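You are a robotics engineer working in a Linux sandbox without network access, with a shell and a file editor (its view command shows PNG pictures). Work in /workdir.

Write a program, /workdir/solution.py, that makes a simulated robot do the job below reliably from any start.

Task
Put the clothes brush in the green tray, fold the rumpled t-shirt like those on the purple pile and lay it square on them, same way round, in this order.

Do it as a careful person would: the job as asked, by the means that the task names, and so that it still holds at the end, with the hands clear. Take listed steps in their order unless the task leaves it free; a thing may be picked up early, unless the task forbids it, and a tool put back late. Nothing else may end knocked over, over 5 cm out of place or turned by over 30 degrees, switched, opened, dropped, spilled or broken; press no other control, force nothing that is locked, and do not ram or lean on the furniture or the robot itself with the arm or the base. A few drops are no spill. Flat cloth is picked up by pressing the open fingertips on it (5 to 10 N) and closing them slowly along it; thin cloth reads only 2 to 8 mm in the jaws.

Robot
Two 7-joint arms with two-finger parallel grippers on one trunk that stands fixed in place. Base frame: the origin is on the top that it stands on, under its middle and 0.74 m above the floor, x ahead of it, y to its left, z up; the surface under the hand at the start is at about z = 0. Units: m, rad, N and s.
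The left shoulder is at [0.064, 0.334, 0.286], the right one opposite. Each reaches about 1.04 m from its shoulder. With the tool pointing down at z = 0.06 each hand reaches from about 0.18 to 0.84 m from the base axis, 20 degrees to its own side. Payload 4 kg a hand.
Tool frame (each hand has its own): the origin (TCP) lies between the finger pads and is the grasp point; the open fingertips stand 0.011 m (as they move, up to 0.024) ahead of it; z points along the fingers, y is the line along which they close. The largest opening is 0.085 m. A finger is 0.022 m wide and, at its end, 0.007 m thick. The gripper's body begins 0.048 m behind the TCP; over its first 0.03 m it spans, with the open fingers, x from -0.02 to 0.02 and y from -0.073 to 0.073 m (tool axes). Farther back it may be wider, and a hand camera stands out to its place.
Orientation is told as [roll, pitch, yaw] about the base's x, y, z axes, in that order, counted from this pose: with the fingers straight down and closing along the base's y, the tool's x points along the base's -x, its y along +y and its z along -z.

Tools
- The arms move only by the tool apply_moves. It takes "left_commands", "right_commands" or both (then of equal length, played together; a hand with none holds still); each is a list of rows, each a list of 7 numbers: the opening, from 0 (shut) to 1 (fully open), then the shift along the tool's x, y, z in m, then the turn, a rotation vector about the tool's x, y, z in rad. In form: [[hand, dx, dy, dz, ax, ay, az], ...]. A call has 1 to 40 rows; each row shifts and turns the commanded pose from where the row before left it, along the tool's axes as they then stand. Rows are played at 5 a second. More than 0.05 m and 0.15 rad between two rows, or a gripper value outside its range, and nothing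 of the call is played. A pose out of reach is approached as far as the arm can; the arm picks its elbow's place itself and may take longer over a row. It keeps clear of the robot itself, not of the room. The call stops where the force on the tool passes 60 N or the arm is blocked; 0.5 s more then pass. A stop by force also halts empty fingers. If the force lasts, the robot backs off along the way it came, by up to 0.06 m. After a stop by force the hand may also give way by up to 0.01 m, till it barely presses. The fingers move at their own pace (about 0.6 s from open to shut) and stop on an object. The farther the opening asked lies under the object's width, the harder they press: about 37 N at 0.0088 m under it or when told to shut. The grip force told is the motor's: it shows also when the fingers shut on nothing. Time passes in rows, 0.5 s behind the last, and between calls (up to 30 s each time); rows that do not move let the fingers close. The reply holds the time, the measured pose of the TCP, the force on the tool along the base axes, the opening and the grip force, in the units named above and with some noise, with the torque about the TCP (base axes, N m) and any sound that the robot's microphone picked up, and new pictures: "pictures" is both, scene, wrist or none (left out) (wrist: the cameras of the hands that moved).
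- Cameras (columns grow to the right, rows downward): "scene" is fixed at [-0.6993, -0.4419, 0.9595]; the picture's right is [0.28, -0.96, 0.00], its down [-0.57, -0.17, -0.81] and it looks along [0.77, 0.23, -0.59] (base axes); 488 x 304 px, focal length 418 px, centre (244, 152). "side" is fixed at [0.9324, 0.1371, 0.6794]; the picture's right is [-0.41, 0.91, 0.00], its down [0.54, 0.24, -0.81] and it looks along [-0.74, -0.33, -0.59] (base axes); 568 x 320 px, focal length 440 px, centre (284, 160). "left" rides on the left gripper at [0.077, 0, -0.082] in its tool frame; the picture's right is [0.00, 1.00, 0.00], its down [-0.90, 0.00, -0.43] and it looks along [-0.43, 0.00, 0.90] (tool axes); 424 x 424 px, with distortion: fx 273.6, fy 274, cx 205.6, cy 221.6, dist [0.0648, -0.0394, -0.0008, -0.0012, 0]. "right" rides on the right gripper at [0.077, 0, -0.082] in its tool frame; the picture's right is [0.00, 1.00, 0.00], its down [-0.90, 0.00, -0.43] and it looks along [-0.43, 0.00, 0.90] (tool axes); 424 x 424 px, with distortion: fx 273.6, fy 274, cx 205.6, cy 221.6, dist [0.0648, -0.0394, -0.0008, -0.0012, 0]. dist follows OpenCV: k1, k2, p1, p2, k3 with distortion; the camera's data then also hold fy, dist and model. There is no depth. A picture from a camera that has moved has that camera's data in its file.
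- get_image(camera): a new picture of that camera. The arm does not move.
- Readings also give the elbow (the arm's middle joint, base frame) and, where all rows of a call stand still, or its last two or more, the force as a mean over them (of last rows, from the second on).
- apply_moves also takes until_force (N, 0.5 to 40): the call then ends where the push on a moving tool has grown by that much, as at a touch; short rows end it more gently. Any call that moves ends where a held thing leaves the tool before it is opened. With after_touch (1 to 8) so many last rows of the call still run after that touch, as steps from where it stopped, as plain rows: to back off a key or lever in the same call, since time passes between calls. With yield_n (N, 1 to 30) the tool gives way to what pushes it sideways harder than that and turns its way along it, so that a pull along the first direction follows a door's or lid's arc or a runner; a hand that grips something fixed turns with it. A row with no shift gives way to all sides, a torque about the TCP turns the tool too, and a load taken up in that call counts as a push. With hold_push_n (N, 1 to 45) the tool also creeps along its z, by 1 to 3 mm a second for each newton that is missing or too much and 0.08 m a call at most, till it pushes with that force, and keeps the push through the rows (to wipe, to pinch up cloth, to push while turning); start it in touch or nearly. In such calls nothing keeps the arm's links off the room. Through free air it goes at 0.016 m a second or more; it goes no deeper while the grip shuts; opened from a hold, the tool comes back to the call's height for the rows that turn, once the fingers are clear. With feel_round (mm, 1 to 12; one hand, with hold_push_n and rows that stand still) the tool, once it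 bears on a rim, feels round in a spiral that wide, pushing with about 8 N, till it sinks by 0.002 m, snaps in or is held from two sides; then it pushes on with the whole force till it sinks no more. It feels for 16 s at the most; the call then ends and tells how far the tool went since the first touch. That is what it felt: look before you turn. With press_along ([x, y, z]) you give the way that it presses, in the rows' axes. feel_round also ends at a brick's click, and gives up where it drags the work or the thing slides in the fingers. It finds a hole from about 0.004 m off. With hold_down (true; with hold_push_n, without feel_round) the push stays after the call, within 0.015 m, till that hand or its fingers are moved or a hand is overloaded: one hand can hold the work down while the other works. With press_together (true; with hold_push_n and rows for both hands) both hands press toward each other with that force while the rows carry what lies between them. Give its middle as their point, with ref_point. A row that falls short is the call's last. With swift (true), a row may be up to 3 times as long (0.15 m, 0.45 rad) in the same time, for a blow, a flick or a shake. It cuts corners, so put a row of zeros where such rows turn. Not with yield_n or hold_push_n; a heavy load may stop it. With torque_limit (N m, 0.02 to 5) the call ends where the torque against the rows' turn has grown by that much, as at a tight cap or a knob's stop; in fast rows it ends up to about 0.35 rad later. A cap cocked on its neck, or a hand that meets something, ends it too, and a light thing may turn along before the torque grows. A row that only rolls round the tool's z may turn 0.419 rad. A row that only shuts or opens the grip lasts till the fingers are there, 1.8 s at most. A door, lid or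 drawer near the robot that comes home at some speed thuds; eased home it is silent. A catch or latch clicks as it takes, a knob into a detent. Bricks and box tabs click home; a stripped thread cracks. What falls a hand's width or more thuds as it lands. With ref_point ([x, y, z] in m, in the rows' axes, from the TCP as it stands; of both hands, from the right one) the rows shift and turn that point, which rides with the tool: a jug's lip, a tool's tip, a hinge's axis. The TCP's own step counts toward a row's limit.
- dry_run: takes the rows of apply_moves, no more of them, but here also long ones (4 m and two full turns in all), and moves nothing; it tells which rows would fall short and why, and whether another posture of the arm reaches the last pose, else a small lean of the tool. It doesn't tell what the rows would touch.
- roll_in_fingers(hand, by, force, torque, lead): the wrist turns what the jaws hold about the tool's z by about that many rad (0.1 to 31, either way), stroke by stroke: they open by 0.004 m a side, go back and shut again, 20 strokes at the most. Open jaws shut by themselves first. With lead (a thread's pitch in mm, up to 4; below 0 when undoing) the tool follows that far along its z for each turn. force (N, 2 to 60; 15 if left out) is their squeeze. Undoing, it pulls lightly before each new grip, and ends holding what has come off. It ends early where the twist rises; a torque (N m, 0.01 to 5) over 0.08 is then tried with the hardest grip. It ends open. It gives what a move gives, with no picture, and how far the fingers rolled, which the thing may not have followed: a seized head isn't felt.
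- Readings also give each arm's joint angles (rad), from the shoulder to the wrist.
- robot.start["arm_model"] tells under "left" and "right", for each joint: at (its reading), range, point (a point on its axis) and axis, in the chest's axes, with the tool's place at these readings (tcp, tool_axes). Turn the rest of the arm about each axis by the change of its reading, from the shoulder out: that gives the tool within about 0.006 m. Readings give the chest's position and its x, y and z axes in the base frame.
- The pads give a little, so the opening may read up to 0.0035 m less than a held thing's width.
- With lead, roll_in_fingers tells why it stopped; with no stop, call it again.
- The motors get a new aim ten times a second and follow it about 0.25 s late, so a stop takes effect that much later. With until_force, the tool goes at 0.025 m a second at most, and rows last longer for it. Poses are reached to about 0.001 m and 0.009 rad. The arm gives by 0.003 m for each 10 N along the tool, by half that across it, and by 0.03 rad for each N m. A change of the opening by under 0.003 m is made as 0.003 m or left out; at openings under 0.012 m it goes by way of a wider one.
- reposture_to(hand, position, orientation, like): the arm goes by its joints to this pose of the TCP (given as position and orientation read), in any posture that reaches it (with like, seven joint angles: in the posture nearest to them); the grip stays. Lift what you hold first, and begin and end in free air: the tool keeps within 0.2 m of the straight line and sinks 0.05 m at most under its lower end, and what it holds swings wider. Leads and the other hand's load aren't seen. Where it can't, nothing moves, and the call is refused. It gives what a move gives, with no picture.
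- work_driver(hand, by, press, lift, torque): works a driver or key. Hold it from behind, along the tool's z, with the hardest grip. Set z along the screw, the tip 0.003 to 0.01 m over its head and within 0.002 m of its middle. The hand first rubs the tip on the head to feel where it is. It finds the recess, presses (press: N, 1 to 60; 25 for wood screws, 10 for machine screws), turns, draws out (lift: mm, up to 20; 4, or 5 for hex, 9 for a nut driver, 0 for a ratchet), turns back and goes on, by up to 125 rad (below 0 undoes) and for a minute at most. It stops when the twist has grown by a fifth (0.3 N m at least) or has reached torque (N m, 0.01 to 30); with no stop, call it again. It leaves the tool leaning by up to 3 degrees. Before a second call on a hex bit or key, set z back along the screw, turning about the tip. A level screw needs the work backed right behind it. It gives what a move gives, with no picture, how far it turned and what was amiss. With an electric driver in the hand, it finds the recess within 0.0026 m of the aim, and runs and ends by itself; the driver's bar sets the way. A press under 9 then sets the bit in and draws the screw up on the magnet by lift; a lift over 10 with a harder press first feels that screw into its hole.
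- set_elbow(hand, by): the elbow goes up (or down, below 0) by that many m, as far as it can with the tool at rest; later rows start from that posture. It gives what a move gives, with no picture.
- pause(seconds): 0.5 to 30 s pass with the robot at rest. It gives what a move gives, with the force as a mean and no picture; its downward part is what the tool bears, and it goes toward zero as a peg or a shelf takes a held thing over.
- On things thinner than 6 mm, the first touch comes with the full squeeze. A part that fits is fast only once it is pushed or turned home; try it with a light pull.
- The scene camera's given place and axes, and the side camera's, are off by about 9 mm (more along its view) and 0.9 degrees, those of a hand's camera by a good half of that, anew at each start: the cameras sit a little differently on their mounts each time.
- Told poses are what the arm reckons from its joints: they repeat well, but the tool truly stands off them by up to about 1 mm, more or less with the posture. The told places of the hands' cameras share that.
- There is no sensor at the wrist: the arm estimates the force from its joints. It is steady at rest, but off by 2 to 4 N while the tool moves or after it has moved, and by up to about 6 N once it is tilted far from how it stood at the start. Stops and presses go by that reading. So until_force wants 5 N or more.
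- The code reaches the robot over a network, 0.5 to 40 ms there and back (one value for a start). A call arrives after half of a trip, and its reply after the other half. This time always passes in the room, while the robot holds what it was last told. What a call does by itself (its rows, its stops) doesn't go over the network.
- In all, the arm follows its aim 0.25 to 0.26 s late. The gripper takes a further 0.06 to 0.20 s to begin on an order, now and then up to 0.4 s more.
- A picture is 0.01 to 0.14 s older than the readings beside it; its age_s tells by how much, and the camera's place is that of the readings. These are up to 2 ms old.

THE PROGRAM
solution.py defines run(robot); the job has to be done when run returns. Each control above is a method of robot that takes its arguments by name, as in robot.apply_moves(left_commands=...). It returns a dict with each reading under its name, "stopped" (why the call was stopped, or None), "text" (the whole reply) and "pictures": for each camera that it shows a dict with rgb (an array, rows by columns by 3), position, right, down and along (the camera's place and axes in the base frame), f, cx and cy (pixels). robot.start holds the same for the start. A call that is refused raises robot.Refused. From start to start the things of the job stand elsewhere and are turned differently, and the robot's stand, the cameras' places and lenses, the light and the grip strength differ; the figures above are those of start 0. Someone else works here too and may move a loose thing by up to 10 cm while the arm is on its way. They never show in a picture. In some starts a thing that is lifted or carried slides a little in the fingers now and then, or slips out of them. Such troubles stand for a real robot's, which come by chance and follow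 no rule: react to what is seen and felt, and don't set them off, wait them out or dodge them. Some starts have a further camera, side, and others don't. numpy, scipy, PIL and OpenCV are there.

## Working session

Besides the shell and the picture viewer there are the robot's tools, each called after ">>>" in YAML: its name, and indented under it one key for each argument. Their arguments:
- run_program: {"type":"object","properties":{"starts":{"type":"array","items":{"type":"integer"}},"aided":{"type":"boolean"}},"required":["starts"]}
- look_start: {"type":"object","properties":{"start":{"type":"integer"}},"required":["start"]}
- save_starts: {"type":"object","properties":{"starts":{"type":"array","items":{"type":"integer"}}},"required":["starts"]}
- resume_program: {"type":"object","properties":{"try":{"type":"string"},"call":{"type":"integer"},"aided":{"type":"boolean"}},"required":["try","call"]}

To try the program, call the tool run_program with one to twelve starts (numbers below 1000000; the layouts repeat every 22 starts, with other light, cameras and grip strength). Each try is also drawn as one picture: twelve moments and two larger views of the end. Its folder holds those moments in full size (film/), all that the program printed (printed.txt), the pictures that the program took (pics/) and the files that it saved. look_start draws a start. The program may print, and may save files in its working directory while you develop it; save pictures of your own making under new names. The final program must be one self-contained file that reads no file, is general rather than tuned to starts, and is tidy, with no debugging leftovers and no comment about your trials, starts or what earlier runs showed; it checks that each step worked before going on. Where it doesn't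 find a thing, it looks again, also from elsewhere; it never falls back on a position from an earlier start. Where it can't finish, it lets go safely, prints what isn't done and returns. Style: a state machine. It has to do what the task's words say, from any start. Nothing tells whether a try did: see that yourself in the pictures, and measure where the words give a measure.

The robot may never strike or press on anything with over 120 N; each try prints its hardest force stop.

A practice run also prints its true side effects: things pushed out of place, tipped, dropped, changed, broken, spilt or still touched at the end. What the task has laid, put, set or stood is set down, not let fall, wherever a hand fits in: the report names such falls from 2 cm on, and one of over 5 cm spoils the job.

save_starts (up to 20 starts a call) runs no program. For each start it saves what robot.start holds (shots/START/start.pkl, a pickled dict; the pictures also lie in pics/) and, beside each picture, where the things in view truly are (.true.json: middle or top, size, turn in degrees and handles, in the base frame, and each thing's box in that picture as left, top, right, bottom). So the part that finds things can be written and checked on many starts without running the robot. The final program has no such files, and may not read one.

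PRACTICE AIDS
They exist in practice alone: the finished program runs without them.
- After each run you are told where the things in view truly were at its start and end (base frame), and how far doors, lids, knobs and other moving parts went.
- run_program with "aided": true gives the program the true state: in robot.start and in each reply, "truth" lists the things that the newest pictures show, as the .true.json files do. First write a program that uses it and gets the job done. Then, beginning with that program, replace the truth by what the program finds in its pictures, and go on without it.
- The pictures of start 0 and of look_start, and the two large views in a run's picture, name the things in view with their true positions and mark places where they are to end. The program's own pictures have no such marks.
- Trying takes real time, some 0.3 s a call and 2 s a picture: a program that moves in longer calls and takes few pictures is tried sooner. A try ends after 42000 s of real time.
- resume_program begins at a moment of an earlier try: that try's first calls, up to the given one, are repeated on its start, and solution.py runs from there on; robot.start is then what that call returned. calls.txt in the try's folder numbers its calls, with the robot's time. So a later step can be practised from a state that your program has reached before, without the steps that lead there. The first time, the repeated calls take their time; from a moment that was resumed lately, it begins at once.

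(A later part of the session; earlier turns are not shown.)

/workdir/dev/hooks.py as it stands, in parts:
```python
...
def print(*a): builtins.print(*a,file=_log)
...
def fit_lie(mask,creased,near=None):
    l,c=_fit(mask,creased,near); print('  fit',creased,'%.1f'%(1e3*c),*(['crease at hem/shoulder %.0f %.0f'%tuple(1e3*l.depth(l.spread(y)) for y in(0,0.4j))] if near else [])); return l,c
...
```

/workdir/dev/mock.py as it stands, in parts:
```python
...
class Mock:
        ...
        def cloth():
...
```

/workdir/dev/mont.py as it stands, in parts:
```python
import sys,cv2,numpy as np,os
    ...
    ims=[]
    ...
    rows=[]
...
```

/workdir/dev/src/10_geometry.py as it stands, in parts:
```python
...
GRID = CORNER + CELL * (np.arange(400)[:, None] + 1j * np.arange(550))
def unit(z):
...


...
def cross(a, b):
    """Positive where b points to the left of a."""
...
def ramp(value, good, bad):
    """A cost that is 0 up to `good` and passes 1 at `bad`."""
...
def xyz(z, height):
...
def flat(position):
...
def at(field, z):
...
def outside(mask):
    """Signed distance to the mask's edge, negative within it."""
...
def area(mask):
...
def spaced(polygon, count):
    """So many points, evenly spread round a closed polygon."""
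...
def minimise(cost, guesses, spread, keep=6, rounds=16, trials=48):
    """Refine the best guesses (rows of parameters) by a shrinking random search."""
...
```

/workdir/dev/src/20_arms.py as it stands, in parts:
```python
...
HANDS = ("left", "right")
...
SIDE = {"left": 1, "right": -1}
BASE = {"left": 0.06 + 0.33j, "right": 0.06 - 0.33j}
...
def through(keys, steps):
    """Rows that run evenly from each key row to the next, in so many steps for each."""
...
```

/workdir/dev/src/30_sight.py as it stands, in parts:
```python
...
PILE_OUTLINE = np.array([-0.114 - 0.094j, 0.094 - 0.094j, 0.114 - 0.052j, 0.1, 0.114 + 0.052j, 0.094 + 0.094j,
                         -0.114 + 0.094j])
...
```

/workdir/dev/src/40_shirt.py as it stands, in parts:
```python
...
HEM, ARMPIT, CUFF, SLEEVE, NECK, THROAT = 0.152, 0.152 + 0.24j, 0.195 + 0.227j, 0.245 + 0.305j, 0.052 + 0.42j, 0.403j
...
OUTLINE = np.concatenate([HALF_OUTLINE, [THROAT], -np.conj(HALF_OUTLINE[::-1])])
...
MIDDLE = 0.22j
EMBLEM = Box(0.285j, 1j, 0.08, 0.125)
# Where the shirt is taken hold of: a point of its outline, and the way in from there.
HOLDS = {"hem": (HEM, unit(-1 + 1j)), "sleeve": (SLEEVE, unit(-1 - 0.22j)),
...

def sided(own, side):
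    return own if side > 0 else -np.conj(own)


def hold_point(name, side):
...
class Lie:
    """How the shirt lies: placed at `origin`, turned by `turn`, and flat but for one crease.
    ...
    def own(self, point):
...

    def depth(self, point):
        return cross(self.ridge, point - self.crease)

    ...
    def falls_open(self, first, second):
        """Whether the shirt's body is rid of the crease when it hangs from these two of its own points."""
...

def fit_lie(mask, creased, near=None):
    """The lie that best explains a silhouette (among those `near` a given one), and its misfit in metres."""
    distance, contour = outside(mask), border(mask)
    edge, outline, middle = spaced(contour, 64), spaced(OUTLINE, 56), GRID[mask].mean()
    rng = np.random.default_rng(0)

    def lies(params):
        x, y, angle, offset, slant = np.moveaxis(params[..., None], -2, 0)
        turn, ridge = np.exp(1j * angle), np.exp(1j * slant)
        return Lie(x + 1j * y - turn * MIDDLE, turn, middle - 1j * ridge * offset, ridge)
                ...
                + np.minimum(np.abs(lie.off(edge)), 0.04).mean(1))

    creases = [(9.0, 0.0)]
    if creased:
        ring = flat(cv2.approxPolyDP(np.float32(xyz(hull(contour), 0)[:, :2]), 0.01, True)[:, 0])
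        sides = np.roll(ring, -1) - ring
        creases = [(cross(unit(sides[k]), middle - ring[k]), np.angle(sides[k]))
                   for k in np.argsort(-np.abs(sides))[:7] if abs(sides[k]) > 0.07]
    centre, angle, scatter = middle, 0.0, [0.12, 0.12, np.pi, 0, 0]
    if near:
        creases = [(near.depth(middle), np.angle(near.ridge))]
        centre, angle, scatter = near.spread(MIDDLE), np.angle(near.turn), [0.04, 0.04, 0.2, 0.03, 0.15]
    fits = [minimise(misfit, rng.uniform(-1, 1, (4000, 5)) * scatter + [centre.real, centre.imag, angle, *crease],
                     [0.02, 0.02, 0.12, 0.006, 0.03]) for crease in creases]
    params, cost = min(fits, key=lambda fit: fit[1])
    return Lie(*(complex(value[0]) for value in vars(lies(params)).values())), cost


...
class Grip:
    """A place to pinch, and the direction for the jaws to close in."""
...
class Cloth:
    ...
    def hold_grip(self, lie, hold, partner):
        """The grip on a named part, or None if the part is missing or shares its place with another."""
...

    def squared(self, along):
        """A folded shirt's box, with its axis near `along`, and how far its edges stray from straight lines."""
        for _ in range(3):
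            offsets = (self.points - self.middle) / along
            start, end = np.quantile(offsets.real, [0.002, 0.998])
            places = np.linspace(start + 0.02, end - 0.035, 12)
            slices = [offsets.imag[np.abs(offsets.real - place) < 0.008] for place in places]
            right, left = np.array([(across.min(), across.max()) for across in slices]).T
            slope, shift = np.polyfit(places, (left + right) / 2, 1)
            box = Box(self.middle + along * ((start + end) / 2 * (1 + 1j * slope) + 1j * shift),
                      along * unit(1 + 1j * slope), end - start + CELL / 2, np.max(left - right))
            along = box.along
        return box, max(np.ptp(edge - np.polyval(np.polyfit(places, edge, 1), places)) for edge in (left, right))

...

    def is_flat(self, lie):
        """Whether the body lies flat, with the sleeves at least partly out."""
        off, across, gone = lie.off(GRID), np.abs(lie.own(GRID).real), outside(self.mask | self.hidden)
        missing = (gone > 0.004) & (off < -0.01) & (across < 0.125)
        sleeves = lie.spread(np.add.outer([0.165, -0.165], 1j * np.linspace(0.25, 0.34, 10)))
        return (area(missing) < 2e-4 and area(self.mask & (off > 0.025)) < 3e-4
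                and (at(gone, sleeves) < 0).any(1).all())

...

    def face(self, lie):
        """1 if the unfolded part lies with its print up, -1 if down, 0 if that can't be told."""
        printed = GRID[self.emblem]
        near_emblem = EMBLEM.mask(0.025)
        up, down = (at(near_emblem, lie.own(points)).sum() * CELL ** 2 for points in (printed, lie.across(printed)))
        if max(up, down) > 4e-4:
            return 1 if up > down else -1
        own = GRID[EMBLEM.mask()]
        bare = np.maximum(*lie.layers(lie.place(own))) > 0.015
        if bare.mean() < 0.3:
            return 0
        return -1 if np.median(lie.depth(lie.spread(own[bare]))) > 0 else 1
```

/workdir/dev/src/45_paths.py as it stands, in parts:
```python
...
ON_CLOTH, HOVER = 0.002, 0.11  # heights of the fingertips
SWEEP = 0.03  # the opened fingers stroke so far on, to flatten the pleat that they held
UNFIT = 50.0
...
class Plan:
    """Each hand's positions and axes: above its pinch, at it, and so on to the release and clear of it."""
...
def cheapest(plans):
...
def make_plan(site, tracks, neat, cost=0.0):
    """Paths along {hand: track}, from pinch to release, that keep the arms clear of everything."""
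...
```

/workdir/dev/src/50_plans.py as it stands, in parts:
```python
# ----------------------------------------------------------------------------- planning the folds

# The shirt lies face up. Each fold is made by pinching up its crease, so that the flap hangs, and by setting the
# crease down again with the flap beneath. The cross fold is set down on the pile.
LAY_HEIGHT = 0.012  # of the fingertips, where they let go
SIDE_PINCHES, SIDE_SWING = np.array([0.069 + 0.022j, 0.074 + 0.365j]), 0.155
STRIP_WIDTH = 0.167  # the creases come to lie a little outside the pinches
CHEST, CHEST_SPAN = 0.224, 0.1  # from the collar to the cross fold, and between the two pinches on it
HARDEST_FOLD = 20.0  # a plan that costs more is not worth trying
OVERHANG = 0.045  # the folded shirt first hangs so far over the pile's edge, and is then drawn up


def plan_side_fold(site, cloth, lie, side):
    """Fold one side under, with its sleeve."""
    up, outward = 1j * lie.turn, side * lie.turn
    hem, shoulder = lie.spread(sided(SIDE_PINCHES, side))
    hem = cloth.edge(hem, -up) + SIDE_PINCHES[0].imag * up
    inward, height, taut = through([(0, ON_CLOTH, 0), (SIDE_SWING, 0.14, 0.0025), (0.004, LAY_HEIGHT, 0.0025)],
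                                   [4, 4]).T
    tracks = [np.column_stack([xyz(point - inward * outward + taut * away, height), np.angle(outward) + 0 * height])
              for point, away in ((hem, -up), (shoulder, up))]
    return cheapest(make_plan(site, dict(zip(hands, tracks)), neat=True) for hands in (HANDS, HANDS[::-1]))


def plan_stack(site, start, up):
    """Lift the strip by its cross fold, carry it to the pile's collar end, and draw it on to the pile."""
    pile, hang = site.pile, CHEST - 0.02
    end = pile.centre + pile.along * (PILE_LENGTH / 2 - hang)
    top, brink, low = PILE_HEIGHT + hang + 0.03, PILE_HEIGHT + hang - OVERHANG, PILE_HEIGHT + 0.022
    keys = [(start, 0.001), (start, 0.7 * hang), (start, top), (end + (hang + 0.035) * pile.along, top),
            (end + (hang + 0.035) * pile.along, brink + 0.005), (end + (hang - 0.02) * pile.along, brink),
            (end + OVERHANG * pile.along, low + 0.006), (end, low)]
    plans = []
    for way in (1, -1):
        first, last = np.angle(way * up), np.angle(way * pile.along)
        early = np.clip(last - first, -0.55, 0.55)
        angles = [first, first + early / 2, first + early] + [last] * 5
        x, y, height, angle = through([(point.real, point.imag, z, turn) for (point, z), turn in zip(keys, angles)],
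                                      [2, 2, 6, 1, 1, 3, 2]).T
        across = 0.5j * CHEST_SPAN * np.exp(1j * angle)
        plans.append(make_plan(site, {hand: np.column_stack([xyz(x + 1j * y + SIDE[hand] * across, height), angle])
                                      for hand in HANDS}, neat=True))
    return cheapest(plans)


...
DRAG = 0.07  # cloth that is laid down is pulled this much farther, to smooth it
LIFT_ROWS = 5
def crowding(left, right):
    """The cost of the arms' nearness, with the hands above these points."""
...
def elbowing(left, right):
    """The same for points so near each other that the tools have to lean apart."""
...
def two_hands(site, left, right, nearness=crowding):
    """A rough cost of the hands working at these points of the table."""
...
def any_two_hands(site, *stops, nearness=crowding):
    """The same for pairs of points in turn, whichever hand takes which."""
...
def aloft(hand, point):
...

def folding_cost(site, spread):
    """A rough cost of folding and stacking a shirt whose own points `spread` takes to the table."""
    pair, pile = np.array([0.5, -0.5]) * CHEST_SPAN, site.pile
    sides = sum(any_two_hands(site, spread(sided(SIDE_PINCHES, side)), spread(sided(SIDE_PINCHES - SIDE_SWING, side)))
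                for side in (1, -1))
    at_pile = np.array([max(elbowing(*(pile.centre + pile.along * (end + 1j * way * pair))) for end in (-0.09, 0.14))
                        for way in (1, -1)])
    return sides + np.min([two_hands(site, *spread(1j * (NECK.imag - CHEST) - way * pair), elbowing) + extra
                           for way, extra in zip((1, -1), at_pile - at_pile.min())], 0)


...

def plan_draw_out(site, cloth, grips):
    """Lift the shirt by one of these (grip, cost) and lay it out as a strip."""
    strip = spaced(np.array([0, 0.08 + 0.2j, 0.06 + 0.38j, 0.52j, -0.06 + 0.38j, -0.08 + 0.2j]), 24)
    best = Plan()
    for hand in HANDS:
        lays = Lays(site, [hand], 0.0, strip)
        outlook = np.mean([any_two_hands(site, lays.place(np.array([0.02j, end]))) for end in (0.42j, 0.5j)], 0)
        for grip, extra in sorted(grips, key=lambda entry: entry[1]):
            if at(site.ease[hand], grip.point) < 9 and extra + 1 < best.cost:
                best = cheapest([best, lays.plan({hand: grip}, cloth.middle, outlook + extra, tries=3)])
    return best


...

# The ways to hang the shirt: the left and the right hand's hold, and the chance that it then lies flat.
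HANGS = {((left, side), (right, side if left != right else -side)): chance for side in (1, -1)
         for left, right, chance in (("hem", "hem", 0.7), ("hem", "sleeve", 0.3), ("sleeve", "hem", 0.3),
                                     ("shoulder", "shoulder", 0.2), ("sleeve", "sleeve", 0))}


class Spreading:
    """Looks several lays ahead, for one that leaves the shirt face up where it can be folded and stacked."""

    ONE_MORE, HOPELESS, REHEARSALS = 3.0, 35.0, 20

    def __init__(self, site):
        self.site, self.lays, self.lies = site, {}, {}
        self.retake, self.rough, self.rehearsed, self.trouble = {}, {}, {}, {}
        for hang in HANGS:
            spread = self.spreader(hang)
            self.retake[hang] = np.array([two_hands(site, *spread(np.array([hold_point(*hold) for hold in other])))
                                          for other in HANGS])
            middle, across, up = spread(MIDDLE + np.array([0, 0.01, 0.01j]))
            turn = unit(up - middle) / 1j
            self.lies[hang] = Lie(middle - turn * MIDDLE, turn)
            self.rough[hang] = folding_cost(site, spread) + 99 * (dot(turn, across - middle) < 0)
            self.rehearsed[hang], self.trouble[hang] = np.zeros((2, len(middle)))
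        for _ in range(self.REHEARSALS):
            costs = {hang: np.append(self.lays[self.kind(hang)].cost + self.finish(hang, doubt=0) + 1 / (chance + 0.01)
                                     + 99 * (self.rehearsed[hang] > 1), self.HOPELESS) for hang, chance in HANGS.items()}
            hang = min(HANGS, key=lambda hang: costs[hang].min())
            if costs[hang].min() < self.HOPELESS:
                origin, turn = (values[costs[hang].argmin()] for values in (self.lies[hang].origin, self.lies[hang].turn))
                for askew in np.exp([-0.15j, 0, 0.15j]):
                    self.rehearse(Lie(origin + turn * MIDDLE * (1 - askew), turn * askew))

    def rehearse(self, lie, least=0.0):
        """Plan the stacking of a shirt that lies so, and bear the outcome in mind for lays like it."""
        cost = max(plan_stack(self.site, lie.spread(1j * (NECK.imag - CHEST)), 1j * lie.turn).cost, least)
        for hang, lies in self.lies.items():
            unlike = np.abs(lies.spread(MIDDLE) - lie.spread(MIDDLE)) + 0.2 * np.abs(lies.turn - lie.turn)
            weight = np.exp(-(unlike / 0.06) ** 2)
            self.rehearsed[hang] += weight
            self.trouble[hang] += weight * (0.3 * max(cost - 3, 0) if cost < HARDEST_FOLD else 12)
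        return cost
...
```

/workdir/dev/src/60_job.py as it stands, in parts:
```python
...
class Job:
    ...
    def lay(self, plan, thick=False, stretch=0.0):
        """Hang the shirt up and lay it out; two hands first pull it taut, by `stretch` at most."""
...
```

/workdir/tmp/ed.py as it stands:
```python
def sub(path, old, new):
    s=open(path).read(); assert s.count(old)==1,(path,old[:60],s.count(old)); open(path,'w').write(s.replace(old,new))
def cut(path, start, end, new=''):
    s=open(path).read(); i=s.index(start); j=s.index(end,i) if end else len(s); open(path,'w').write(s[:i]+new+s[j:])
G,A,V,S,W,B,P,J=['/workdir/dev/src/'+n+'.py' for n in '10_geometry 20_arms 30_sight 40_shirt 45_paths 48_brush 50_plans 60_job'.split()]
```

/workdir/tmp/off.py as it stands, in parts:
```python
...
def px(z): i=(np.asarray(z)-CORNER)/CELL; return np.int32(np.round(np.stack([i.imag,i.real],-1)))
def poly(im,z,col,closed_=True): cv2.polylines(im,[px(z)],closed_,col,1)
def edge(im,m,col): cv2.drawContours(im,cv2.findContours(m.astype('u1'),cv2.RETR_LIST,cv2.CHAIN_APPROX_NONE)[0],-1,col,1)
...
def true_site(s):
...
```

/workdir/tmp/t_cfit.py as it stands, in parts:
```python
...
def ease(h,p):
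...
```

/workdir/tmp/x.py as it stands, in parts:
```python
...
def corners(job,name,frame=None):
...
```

View /workdir/tmp/a.png

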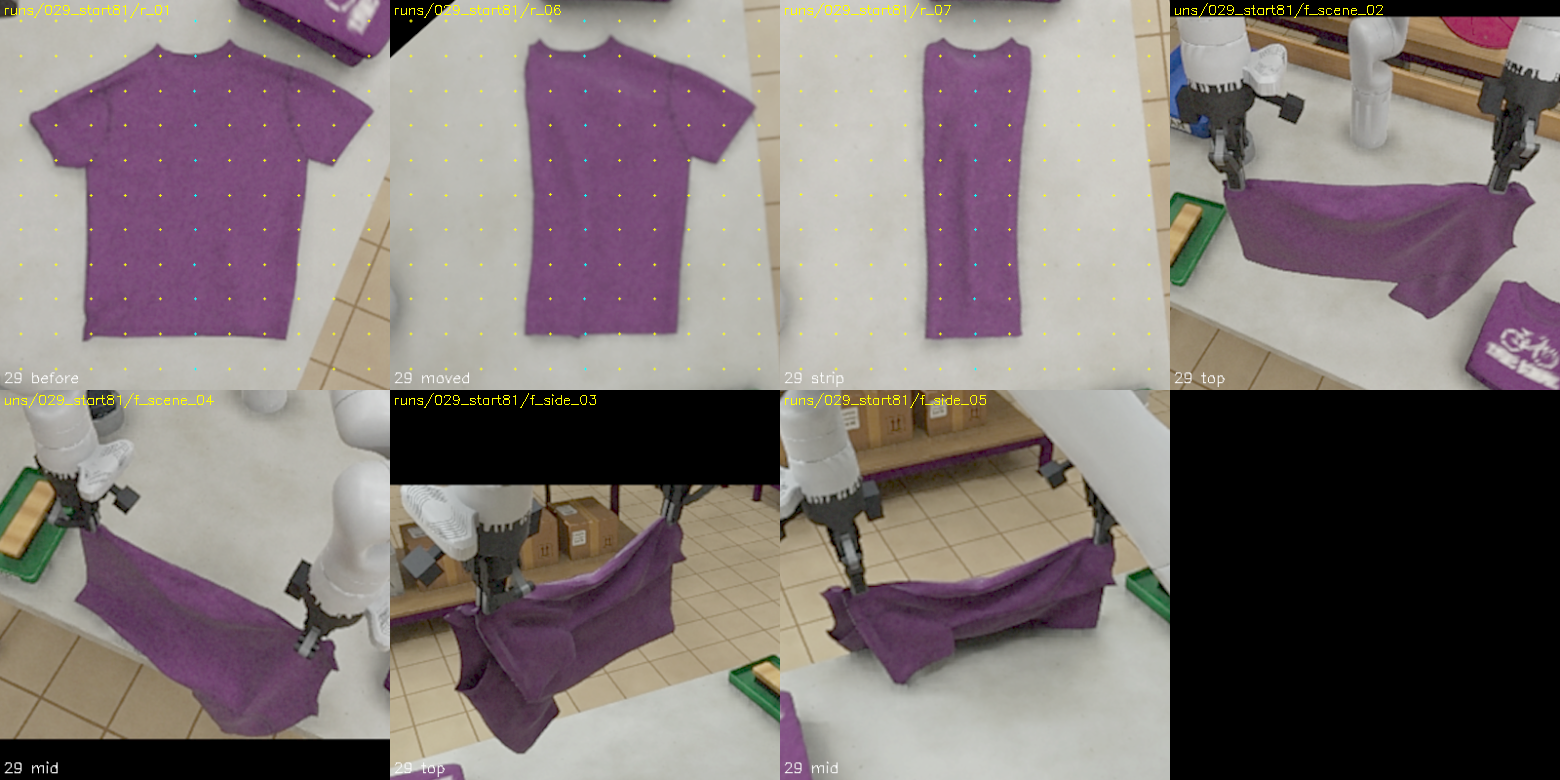

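```bash
cd /workdir
python3 - <<'EOF'
exec(open('/workdir/tmp/ed.py').read())
cut(S,"# Where the shirt is taken hold of","def sided(",'''# Where the shirt is taken hold of: a point, and the way in from there. Foot and yoke are on a side fold's crease.
HOLDS = {"hem": (HEM, unit(-1 + 1j)), "sleeve": (SLEEVE, unit(-1 - 0.22j)),
         "shoulder": (0.13 + 0.3735j, unit(-0.51 - 0.86j)), "foot": (0.085 + 0.022j, 0), "yoke": (0.08 + 0.365j, 0)}
INSET = 0.023  # of a pinch, from the outline
STRIP_WIDTH = 0.17  # with both sides folded; it widens a little when it is lifted


''')
sub(S,'''    def squared(self, along):''','''    def crease_grips(self, lie, side):
        """The grips for folding one side under."""
        foot, yoke = (lie.spread(hold_point(name, side)) for name in ("foot", "yoke"))
        return {"foot": Grip(self.edge(foot, -1j * lie.turn) + 1j * lie.turn * HOLDS["foot"][0].imag, lie.turn),
                "yoke": Grip(yoke, lie.turn)}

    def squared(self, along):''')
cut(S,"    def is_flat(","    def face(",'''    def is_flat(self, lie, folded=0):
        """Whether the body lies flat, but for a side that is folded, with the sleeves at least partly out."""
        off, across, gone = lie.off(GRID), lie.own(GRID).real, outside(self.mask | self.hidden)
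        missing = (gone > 0.004) & (off < -0.01) & (np.abs(across) < 0.125) & (folded * across < STRIP_WIDTH / 2 - 0.022)
        extra = self.mask & ((off > 0.025) | (folded * across > STRIP_WIDTH / 2 + 0.016))
        sleeves = [lie.spread(side * 0.165 + 1j * np.linspace(0.25, 0.34, 10)) for side in (1, -1) if side != folded]
        return area(missing) < 2e-4 and area(extra) < 3e-4 and all(at(gone, sleeve).min() < 0 for sleeve in sleeves)

''')
sub(S,'''    def depth(self, point):''','''    def carried(self, before, after):
        """The lie after two points of the shirt have been taken to new places."""
        turn = unit(after[0] - after[1]) / unit(before[0] - before[1])
        return Lie(np.mean(after) + turn * (self.origin - np.mean(before)), turn * self.turn)

    def depth(self, point):''')
sub(S,"def fit_lie(mask, creased, near=None):\n    \"\"\"The lie that best explains a silhouette (among those `near` a given one), and its misfit in metres.\"\"\"","def fit_lie(mask, creased):\n    \"\"\"The lie that best explains a silhouette, and its misfit in metres.\"\"\"")
cut(S,"    centre, angle, scatter = middle","    params, cost = min(fits",'''    fits = [minimise(misfit, rng.uniform(-1, 1, (4000, 5)) * [0.12, 0.12, np.pi, 0, 0]
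                     + [middle.real, middle.imag, 0, *crease], [0.02, 0.02, 0.12, 0.006, 0.03]) for crease in creases]
''')

cut(P,"# ----------------------------------------------------------------------------- planning the folds","def plan_stack(",'''# ----------------------------------------------------------------------------- planning the folds

# The shirt lies face up. Each fold is made by pinching up its crease, so that the flap hangs, and by setting the
# crease down again with the flap beneath. The first side fold also takes the shirt to where it can be stacked
# from, and the cross fold is set down on the pile.
LAY_HEIGHT = 0.012  # of the fingertips, where they let go
TUCK = [(0.155, 0.14), (0.004, LAY_HEIGHT)]  # how a crease is set down: distance behind its place, and height
TAUT = 0.008  # a crease is stretched by so much
CHEST, CHEST_SPAN = 0.224, 0.1  # from the collar to the cross fold, and between the two pinches on it
OVERHANG = 0.045  # the folded shirt first hangs so far over the pile's edge, and is then drawn up
HARDEST_FOLD = 20.0  # a plan that costs more is not worth trying


def plan_second_fold(site, foot, yoke, side):
    """Fold a side under where the shirt lies."""
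    up = unit(yoke - foot)
    outward = side * up / 1j
    inward, height, taut = through([(0, ON_CLOTH, 0)] + [(*key, TAUT / 2) for key in TUCK], [4, 4]).T
    tracks = [np.column_stack([xyz(point - inward * outward + taut * away, height), np.angle(outward) + 0 * height])
              for point, away in ((foot, -up), (yoke, up))]
    return cheapest(make_plan(site, dict(zip(hands, tracks)), neat=True) for hands in (HANDS, HANDS[::-1]))


''')
cut(P,"def folding_cost(","def plan_draw_out(",'''def finishing_cost(site, spread, side):
    """A rough cost of folding this side and stacking a shirt whose own points `spread` takes to the table."""
    crease, pile = np.array([hold_point("foot", side), hold_point("yoke", side)]), site.pile
    pair = np.array([0.5, -0.5]) * CHEST_SPAN
    at_pile = np.array([max(elbowing(*(pile.centre + pile.along * (end + 1j * way * pair))) for end in (-0.09, 0.14))
                        for way in (1, -1)])
    return (any_two_hands(site, spread(crease), spread(crease - side * TUCK[0][0]))
            + np.min([two_hands(site, *spread(1j * (NECK.imag - CHEST) - way * pair), elbowing) + extra
                      for way, extra in zip((1, -1), at_pile - at_pile.min())], 0))


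class Lays:
    """The places where cloth that hangs from the hands could be laid, and what they cost.

    `shape` has points of the laid cloth: x from the right hand to the left one, y behind the hands.
    Cloth that is `folding` hangs from a crease.
    """

    def __init__(self, site, hands, span, shape, folding=False):
        self.site, self.span, self.shape, self.folding = site, span, shape, folding
        self.top = shape.imag.max() + 0.07
        self.end, self.back, side = (values.ravel() for values in np.meshgrid(
            GRID[::4, ::4][site.room[::4, ::4] > 0.02], np.exp(1j * np.arange(40) * np.pi / 20), (1, -1)[:len(hands)]))
        self.line = self.back / (1j * side)
        self.cost = 0.6 * sum(at(site.ease[hand], self.place(SIDE[hand] * span / 2)) for hand in hands)
        self.keep(self.cost < 3)
        stops = {hand: self.place(SIDE[hand] * span / 2 + 1j * np.linspace(0, self.top + DRAG, 7)) for hand in hands}
        for hand in hands:
            skimmed = self.place(SIDE[hand] * span / 2 + 1j * np.linspace(0.015 - SWEEP, DRAG + 0.04, 5))
            self.cost += 0.6 * aloft(hand, stops[hand][1:]).max(0) + ramp(at(site.room, skimmed).min(0), 0.05, 0.02)
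        if len(hands) == 2:
            self.cost += 0.6 * crowding(**stops)[[0, -1]].sum(0)
        self.keep(self.cost < 4)
        for shift, weight in ((0, 1.0), (1j * (DRAG - 0.02), 0.4)):
            cramped = np.minimum(ramp(at(site.room, self.place(shape + shift)), 0.035, 0.0), 12)
            self.cost += weight * (0.5 * cramped.max(0) + 3 * cramped.mean(0))
        self.keep(np.argsort(self.cost)[:30000 if folding else 8000])

    def keep(self, which):
        self.end, self.back, self.line, self.cost = (values[which] for values in
                                                     (self.end, self.back, self.line, self.cost))

    def place(self, points):
        """Where each lay takes these points of the shape."""
        return self.end + np.multiply.outer(np.real(points), self.line) + np.multiply.outer(np.imag(points), self.back)

    def unlike(self, k):
        """How far each lay is from this one."""
        return np.abs(self.end - self.end[k]) + 0.15 * (np.abs(self.back - self.back[k]) + np.abs(self.line - self.line[k]))

    def tracks(self, k, grips, middle):
        """Lift the cloth until it hangs, carry it over, and pull it down along the table."""
        points, low = [grip.point for grip in grips.values()], min(grip.height for grip in grips.values())
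        centre, first_line = np.mean(points), points[0] - points[-1]
        start, finish = np.angle(first_line / 1j), np.angle(self.line[k] / 1j)
        span, descent = self.span, [(DRAG + 0.085, 0.09), (DRAG + 0.015, 0.024), (0.015, LAY_HEIGHT)]
        if self.folding:
            span, descent = abs(first_line) + TAUT, [(DRAG + 0.18, 0.16), *TUCK]
        keys = [(centre, low, start, abs(first_line), 1), ((centre + middle) / 2, self.top + low, start, span, 0)]
        keys += [(self.end[k] + behind * self.back[k], height, finish, span, 0)
                 for behind, height in [(self.top + DRAG - 0.03 * self.folding, self.top), *descent]]
        x, y, height, angle, width, twisted = through([(point.real, point.imag, *rest) for point, *rest in keys],
                                                      [LIFT_ROWS, 7, 4, 2, 3]).T
        tracks = {}
        for hand, grip in grips.items():
            point = x + 1j * y + SIDE[hand] * 0.5j * width * np.exp(1j * angle)
            closing = angle if len(grips) == 2 else np.unwrap(np.angle(point - BASE[hand]))
            twist = np.angle((grip.closing / np.exp(1j * closing[0])) ** 2) / 2
            tracks[hand] = np.column_stack([xyz(point, height), closing + twist * (twisted if len(grips) == 2 else 1)])
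        return tracks

    def plan(self, grips, middle, outlook, tries=6):
        """The best plan from these grips, counting the cost of the work to come after each lay."""
        cost, best = self.cost + outlook, Plan()
        for hand, grip in grips.items():
            over = self.place(SIDE[hand] * self.span / 2 + 1j * (self.top + DRAG))
            cost += 0.3 * aloft(hand, np.linspace((grip.point + middle) / 2, over, 6)[1:-1]).max(0)
        for _ in range(tries):
            if not len(cost) or cost.min() + 1 > best.cost:
                break
            k = cost.argmin()
            plan = make_plan(self.site, self.tracks(k, grips, middle), self.folding, cost[k])
            best = cheapest([best, replace(plan, lands=self.place(self.shape)[:, k])])
            cost[self.unlike(k) < (0.01 if self.folding else 0.12)] = np.inf
        return best


''')
cut(P,"# The ways to hang the shirt",None,'''# The ways to hang the shirt: the left and the right hand's hold, and the chance that it then lies flat.
HANGS = {((left, side), (right, side if left != right else -side)): chance for side in (1, -1)
         for left, right, chance in (("hem", "hem", 0.7), ("hem", "sleeve", 0.3), ("sleeve", "hem", 0.3),
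                                     ("shoulder", "shoulder", 0.2), ("sleeve", "sleeve", 0))}
# The ways to hang it for the first side fold.
FOLDS = [((left, side), (right, side)) for side in (1, -1) for left, right in (("foot", "yoke"), ("yoke", "foot"))]


class Strategy:
    """Looks several lays ahead, to get the shirt flat and face up, and then to where it can be stacked from."""

    ONE_MORE, HOPELESS, REHEARSALS = 3.0, 40.0, 12

    def __init__(self, site):
        self.site, self.lays, self.again, self.outlook = site, {}, {}, {}
        for fold in FOLDS:
            self.outlook[fold] = self.rehearse(fold)
        best = {fold: self.lowest(fold) for fold in FOLDS}
        retake, finish = {}, {}
        for hang in HANGS:
            spread = self.spreader(hang)
            retake[hang] = {other: two_hands(site, *spread(np.array([hold_point(*hold) for hold in other])))
                            for other in (*HANGS, *FOLDS)}
            finish[hang] = np.min([retake[hang][fold] + best[fold] for fold in FOLDS], 0) + 99 * self.face_down(spread)
            best[hang] = self.HOPELESS
        for _ in range(12):
            for hang, chance in HANGS.items():
                again = self.ONE_MORE + np.min([retake[hang][other] + best[other] for other in HANGS], 0)
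                self.again[hang], self.outlook[hang] = again, again + chance * np.minimum(finish[hang] - again, 0)
                best[hang] = self.lowest(hang)

    @staticmethod
    def kind(hang):
        return hang[0][0], hang[1][0]

    @staticmethod
    def face_down(spread):
        middle, across, up = spread(MIDDLE + np.array([0, 0.01, 0.01j]))
        return cross(across - middle, up - middle) < 0

    def lowest(self, hang):
        return (self.lays[self.kind(hang)].cost + self.outlook[hang]).min(initial=self.HOPELESS)

    def spreader(self, hang):
        """The function that takes points of the face-up shirt to where each lay of this hang puts them."""
        left, right = (hold_point(*hold) for hold in hang)

        def hanging(own):
            point = (own - (left + right) / 2) / unit(left - right)
            return point.real + 1j * np.abs(point.imag)

        if self.kind(hang) not in self.lays:
            outline = spaced(OUTLINE, 36)
            shape = hanging(np.concatenate([OUTLINE, outline, MIDDLE + 0.55 * (outline[::2] - MIDDLE)]))
            if hang[0][0] == hang[1][0]:
                shape = np.clip(shape.real, -0.195, 0.195) + 1j * shape.imag  # loose sleeves need little room
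            self.lays[self.kind(hang)] = Lays(self.site, HANDS, abs(left - right), shape, hang in FOLDS)
        return lambda own: self.lays[self.kind(hang)].place(hanging(own))

    def rehearse(self, fold):
        """Plan what follows the most promising lays of a first fold; return its cost, which is UNFIT for the rest."""
        spread, side = self.spreader(fold), -fold[0][1]
        lays = self.lays[self.kind(fold)]
        foot, yoke, chest, collar = spread(np.array([hold_point("foot", side), hold_point("yoke", side),
                                                     1j * (NECK.imag - CHEST), THROAT]))
        estimate = lays.cost + finishing_cost(self.site, spread, side) + 99 * self.face_down(spread)
        outlook = np.full(len(estimate), UNFIT)
        for _ in range(self.REHEARSALS):
            if estimate.min(initial=UNFIT) > self.HOPELESS / 2 or (outlook < 3).sum() >= 4:
                break
            k = estimate.argmin()
            cost = plan_stack(self.site, chest[k], unit(collar[k] - chest[k])).cost
            if cost < HARDEST_FOLD:
                outlook[k] = 0.6 * (cost + plan_second_fold(self.site, foot[k], yoke[k], side).cost)
            estimate += 4 * min(outlook[k] / 6, 2) * np.exp(-(lays.unlike(k) / 0.12) ** 2) + 99 * (lays.unlike(k) < 0.05)
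        return outlook

    def plan_first_fold(self, cloth, lie):
        """The side to fold first, and its plan."""
        options = []
        for fold in FOLDS:
            grips = [cloth.crease_grips(lie, side)[name] for name, side in fold]
            if two_hands(self.site, grips[0].point, grips[1].point) < 12:
                plan = self.lays[self.kind(fold)].plan(dict(zip(HANDS, grips)), cloth.middle, self.outlook[fold], tries=4)
                options.append((fold[0][1], plan))
        return min(options, key=lambda option: option[1].cost, default=(0, Plan()))

    def plan_hang(self, cloth, lie, recent):
        """The next hang and its plan; hangs like the `recent` ones are the less likely to help."""
        face, options, best = cloth.face(lie), [], (None, Plan())
        for hang in HANGS:
            grips = cloth.hold_grip(lie, *hang), cloth.hold_grip(lie, *hang[::-1])
            if all(grips):
                mirrored = tuple((name, -side) for name, side in hang)
                opens = lie.falls_open(*(hold_point(*hold) for hold in hang))
                after = self.outlook if opens else self.again
                outlook = (((1 + face) * after[hang] + (1 - face) * after[mirrored]) / 2 + 2 * (not opens)
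                           + 0.8 * sum(set(self.kind(hang)) == set(self.kind(other)) for other in recent)
                           + 0.5 * two_hands(self.site, grips[0].point, grips[1].point))
                lays = self.lays[self.kind(hang)]
                options.append(((lays.cost + outlook).min(initial=UNFIT), hang, lays, grips, outlook))
        for estimate, hang, lays, grips, outlook in sorted(options, key=lambda option: option[0]):
            if estimate + 1 < best[1].cost:
                plan = lays.plan(dict(zip(HANDS, grips)), cloth.middle, outlook)
                best = (hang, plan) if plan.cost < best[1].cost else best
        return best


''')
EOF
cat > tmp/t_sp.py <<'EOF'
exec(open('/workdir/tmp/off.py').read())
for s in map(int,sys.argv[2:]):
    site=true_site(s); t=time.time(); st=Strategy(site)
    def best(group):
        R=[]
        for hang in group:
            L=st.lays[st.kind(hang)]; c=L.cost+st.outlook[hang]
            if len(c): k=c.argmin(); o=st.spreader(hang)(np.append(OUTLINE,[0,0.3j]))[:,k]; R.append((c[k],hang,o[:-2],L.cost[k],np.degrees(np.angle(o[-1]-o[-2]))))
        return sorted(R,key=lambda r:r[0])
    F,H=best(FOLDS),best(HANGS)
    im=np.where(site.surface[...,None],[200,200,200],[90,140,170]).astype('u1'); im[site.obstacles[0][0]<0]=(30,60,110)
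    poly(im,site.pile.centre+site.pile.along*PILE_OUTLINE,(140,30,140)); poly(im,site.tray.corners(),(40,160,40))
    for b in BASE.values(): cv2.circle(im,px(b).tolist(),12,(0,0,0),1)
    poly(im,H[0][2],(255,0,0)); poly(im,F[0][2],(0,0,255))
    im=up(im)[40:320,50:500].copy(); cv2.imwrite('/workdir/tmp/w/sp_%02d.png'%s,im)
    f=lambda R:' '.join('%s%s%+d %.1f(%.1f)@%.0f'%(r[1][0][0][:2],r[1][1][0][:2],r[1][0][1],r[0],r[3],r[4]) for r in R)
    print(s,'%.0fs'%(time.time()-t),f(F[:3]),'|',f(H[:2]),flush=True)
EOF
export OMP_NUM_THREADS=1 OPENBLAS_NUM_THREADS=1; (python3 tmp/t_sp.py a 0 1 2 3 4 5 6 7 8 9 10 > tmp/s1.txt 2>&1 & python3 tmp/t_sp.py b 11 12 13 14 15 16 17 18 19 20 21 > tmp/s2.txt 2>&1; wait); cat tmp/s1.txt tmp/s2.txt; python3 dev/mont.py tmp/a.png 3 450 tmp/w/sp_{02,05,06,08,11,12,14,03,01}.png
```

```text
0 18s yofo-1 1.6(0.3)@82 foyo+1 1.9(0.5)@-28 yofo+1 2.7(0.7)@62 | hehe-1 3.1(0.1)@27 hehe+1 5.1(0.9)@153
1 18s yofo-1 2.2(1.0)@100 foyo+1 2.6(0.7)@-55 foyo-1 3.2(1.4)@-8 | hehe-1 4.4(0.4)@18 hesl+1 7.8(1.6)@-55
2 16s foyo+1 2.4(1.4)@-118 foyo-1 2.6(1.1)@-125 yofo+1 4.2(1.3)@26 | hehe-1 9.5(2.1)@45 hehe+1 11.4(3.3)@90
3 2s yofo+1 54.2(4.2)@28 yofo-1 54.2(4.2)@28 foyo+1 55.2(5.2)@-163 | slsl+1 48.5(4.9)@108 slsl-1 48.5(4.9)@108
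4 20s foyo+1 3.0(0.6)@-145 yofo-1 3.8(1.2)@109 yofo+1 4.0(1.5)@116 | hehe-1 6.4(0.9)@54 hehe+1 6.6(1.0)@-153
5 21s yofo+1 3.3(1.0)@125 yofo-1 4.2(2.2)@109 foyo+1 8.4(5.6)@-136 | hehe-1 9.4(3.3)@45 slhe-1 13.0(3.0)@46
6 16s foyo-1 3.2(1.7)@-125 foyo+1 3.8(2.1)@-136 yofo+1 5.0(2.1)@17 | hehe-1 12.0(3.3)@45 hehe+1 14.6(4.8)@90
7 15s foyo+1 3.0(1.5)@-118 yofo-1 3.2(1.7)@136 foyo-1 3.3(1.3)@-143 | hehe-1 6.5(1.0)@27 hesl+1 9.6(1.6)@-55
8 19s yofo+1 3.9(1.4)@116 yofo-1 4.9(2.7)@109 foyo+1 5.6(3.0)@-172 | hehe-1 8.5(2.0)@45 hehe+1 9.8(2.4)@-144
9 29s yofo+1 3.2(1.1)@125 foyo+1 4.3(1.2)@-127 yofo-1 4.7(3.1)@100 | hehe-1 6.8(1.5)@54 hehe+1 9.2(2.5)@-144
10 18s yofo-1 2.8(0.7)@91 foyo+1 3.2(0.6)@-37 yofo+1 4.2(2.1)@-1 | hehe-1 5.4(0.8)@27 hehe+1 7.5(1.8)@108
11 17s foyo+1 3.1(1.6)@-118 foyo-1 3.9(2.0)@-125 yofo+1 50.5(0.5)@100 | hehe-1 11.2(3.9)@-36 hesl+1 12.7(1.6)@-46
12 19s foyo-1 3.3(1.3)@-134 foyo+1 5.8(3.6)@-118 yofo-1 16.2(6.9)@82 | hehe-1 15.4(4.8)@-36 hehe+1 16.7(8.0)@162
13 15s foyo+1 2.1(1.0)@-118 yofo-1 2.9(1.3)@145 foyo-1 3.1(1.5)@-125 | hehe-1 5.4(0.5)@27 hehe+1 7.6(1.7)@135
14 21s yofo+1 3.4(1.2)@125 yofo-1 5.3(2.7)@127 foyo+1 5.9(4.2)@179 | hehe-1 11.0(1.9)@-45 hehe+1 12.5(4.7)@-144
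15 20s foyo+1 2.8(0.7)@-145 yofo-1 2.8(0.5)@91 yofo+1 4.9(2.7)@98 | hehe-1 4.8(0.5)@45 hehe+1 5.8(0.8)@-153
16 19s yofo-1 2.1(0.2)@82 foyo+1 2.1(0.3)@-28 yofo+1 2.9(0.7)@53 | hehe-1 3.4(0.0)@27 hesl+1 5.5(0.3)@-37
17 21s yofo-1 2.9(1.1)@82 yofo+1 3.1(0.9)@125 foyo+1 4.2(1.3)@-64 | hehe-1 6.0(1.2)@45 slhe-1 9.0(1.7)@64
18 12s yofo-1 1.9(0.6)@19 foyo+1 2.1(0.3)@-28 yofo+1 2.5(0.7)@62 | hehe-1 3.4(0.2)@27 hehe+1 5.9(1.4)@162
19 15s foyo+1 3.0(0.5)@-100 yofo-1 3.0(1.3)@46 foyo-1 3.6(1.4)@-17 | hehe-1 5.5(0.6)@-18 slhe-1 8.2(0.9)@64
20 18s yofo-1 2.1(0.6)@91 foyo+1 2.6(0.7)@-28 yofo+1 3.1(1.2)@62 | hehe-1 4.1(0.4)@27 hehe+1 6.8(1.6)@153
21 20s yofo-1 3.6(1.6)@100 foyo+1 4.2(1.4)@-145 yofo+1 4.4(1.9)@170 | hehe-1 6.4(0.8)@54 hehe+1 7.9(1.1)@-153
```

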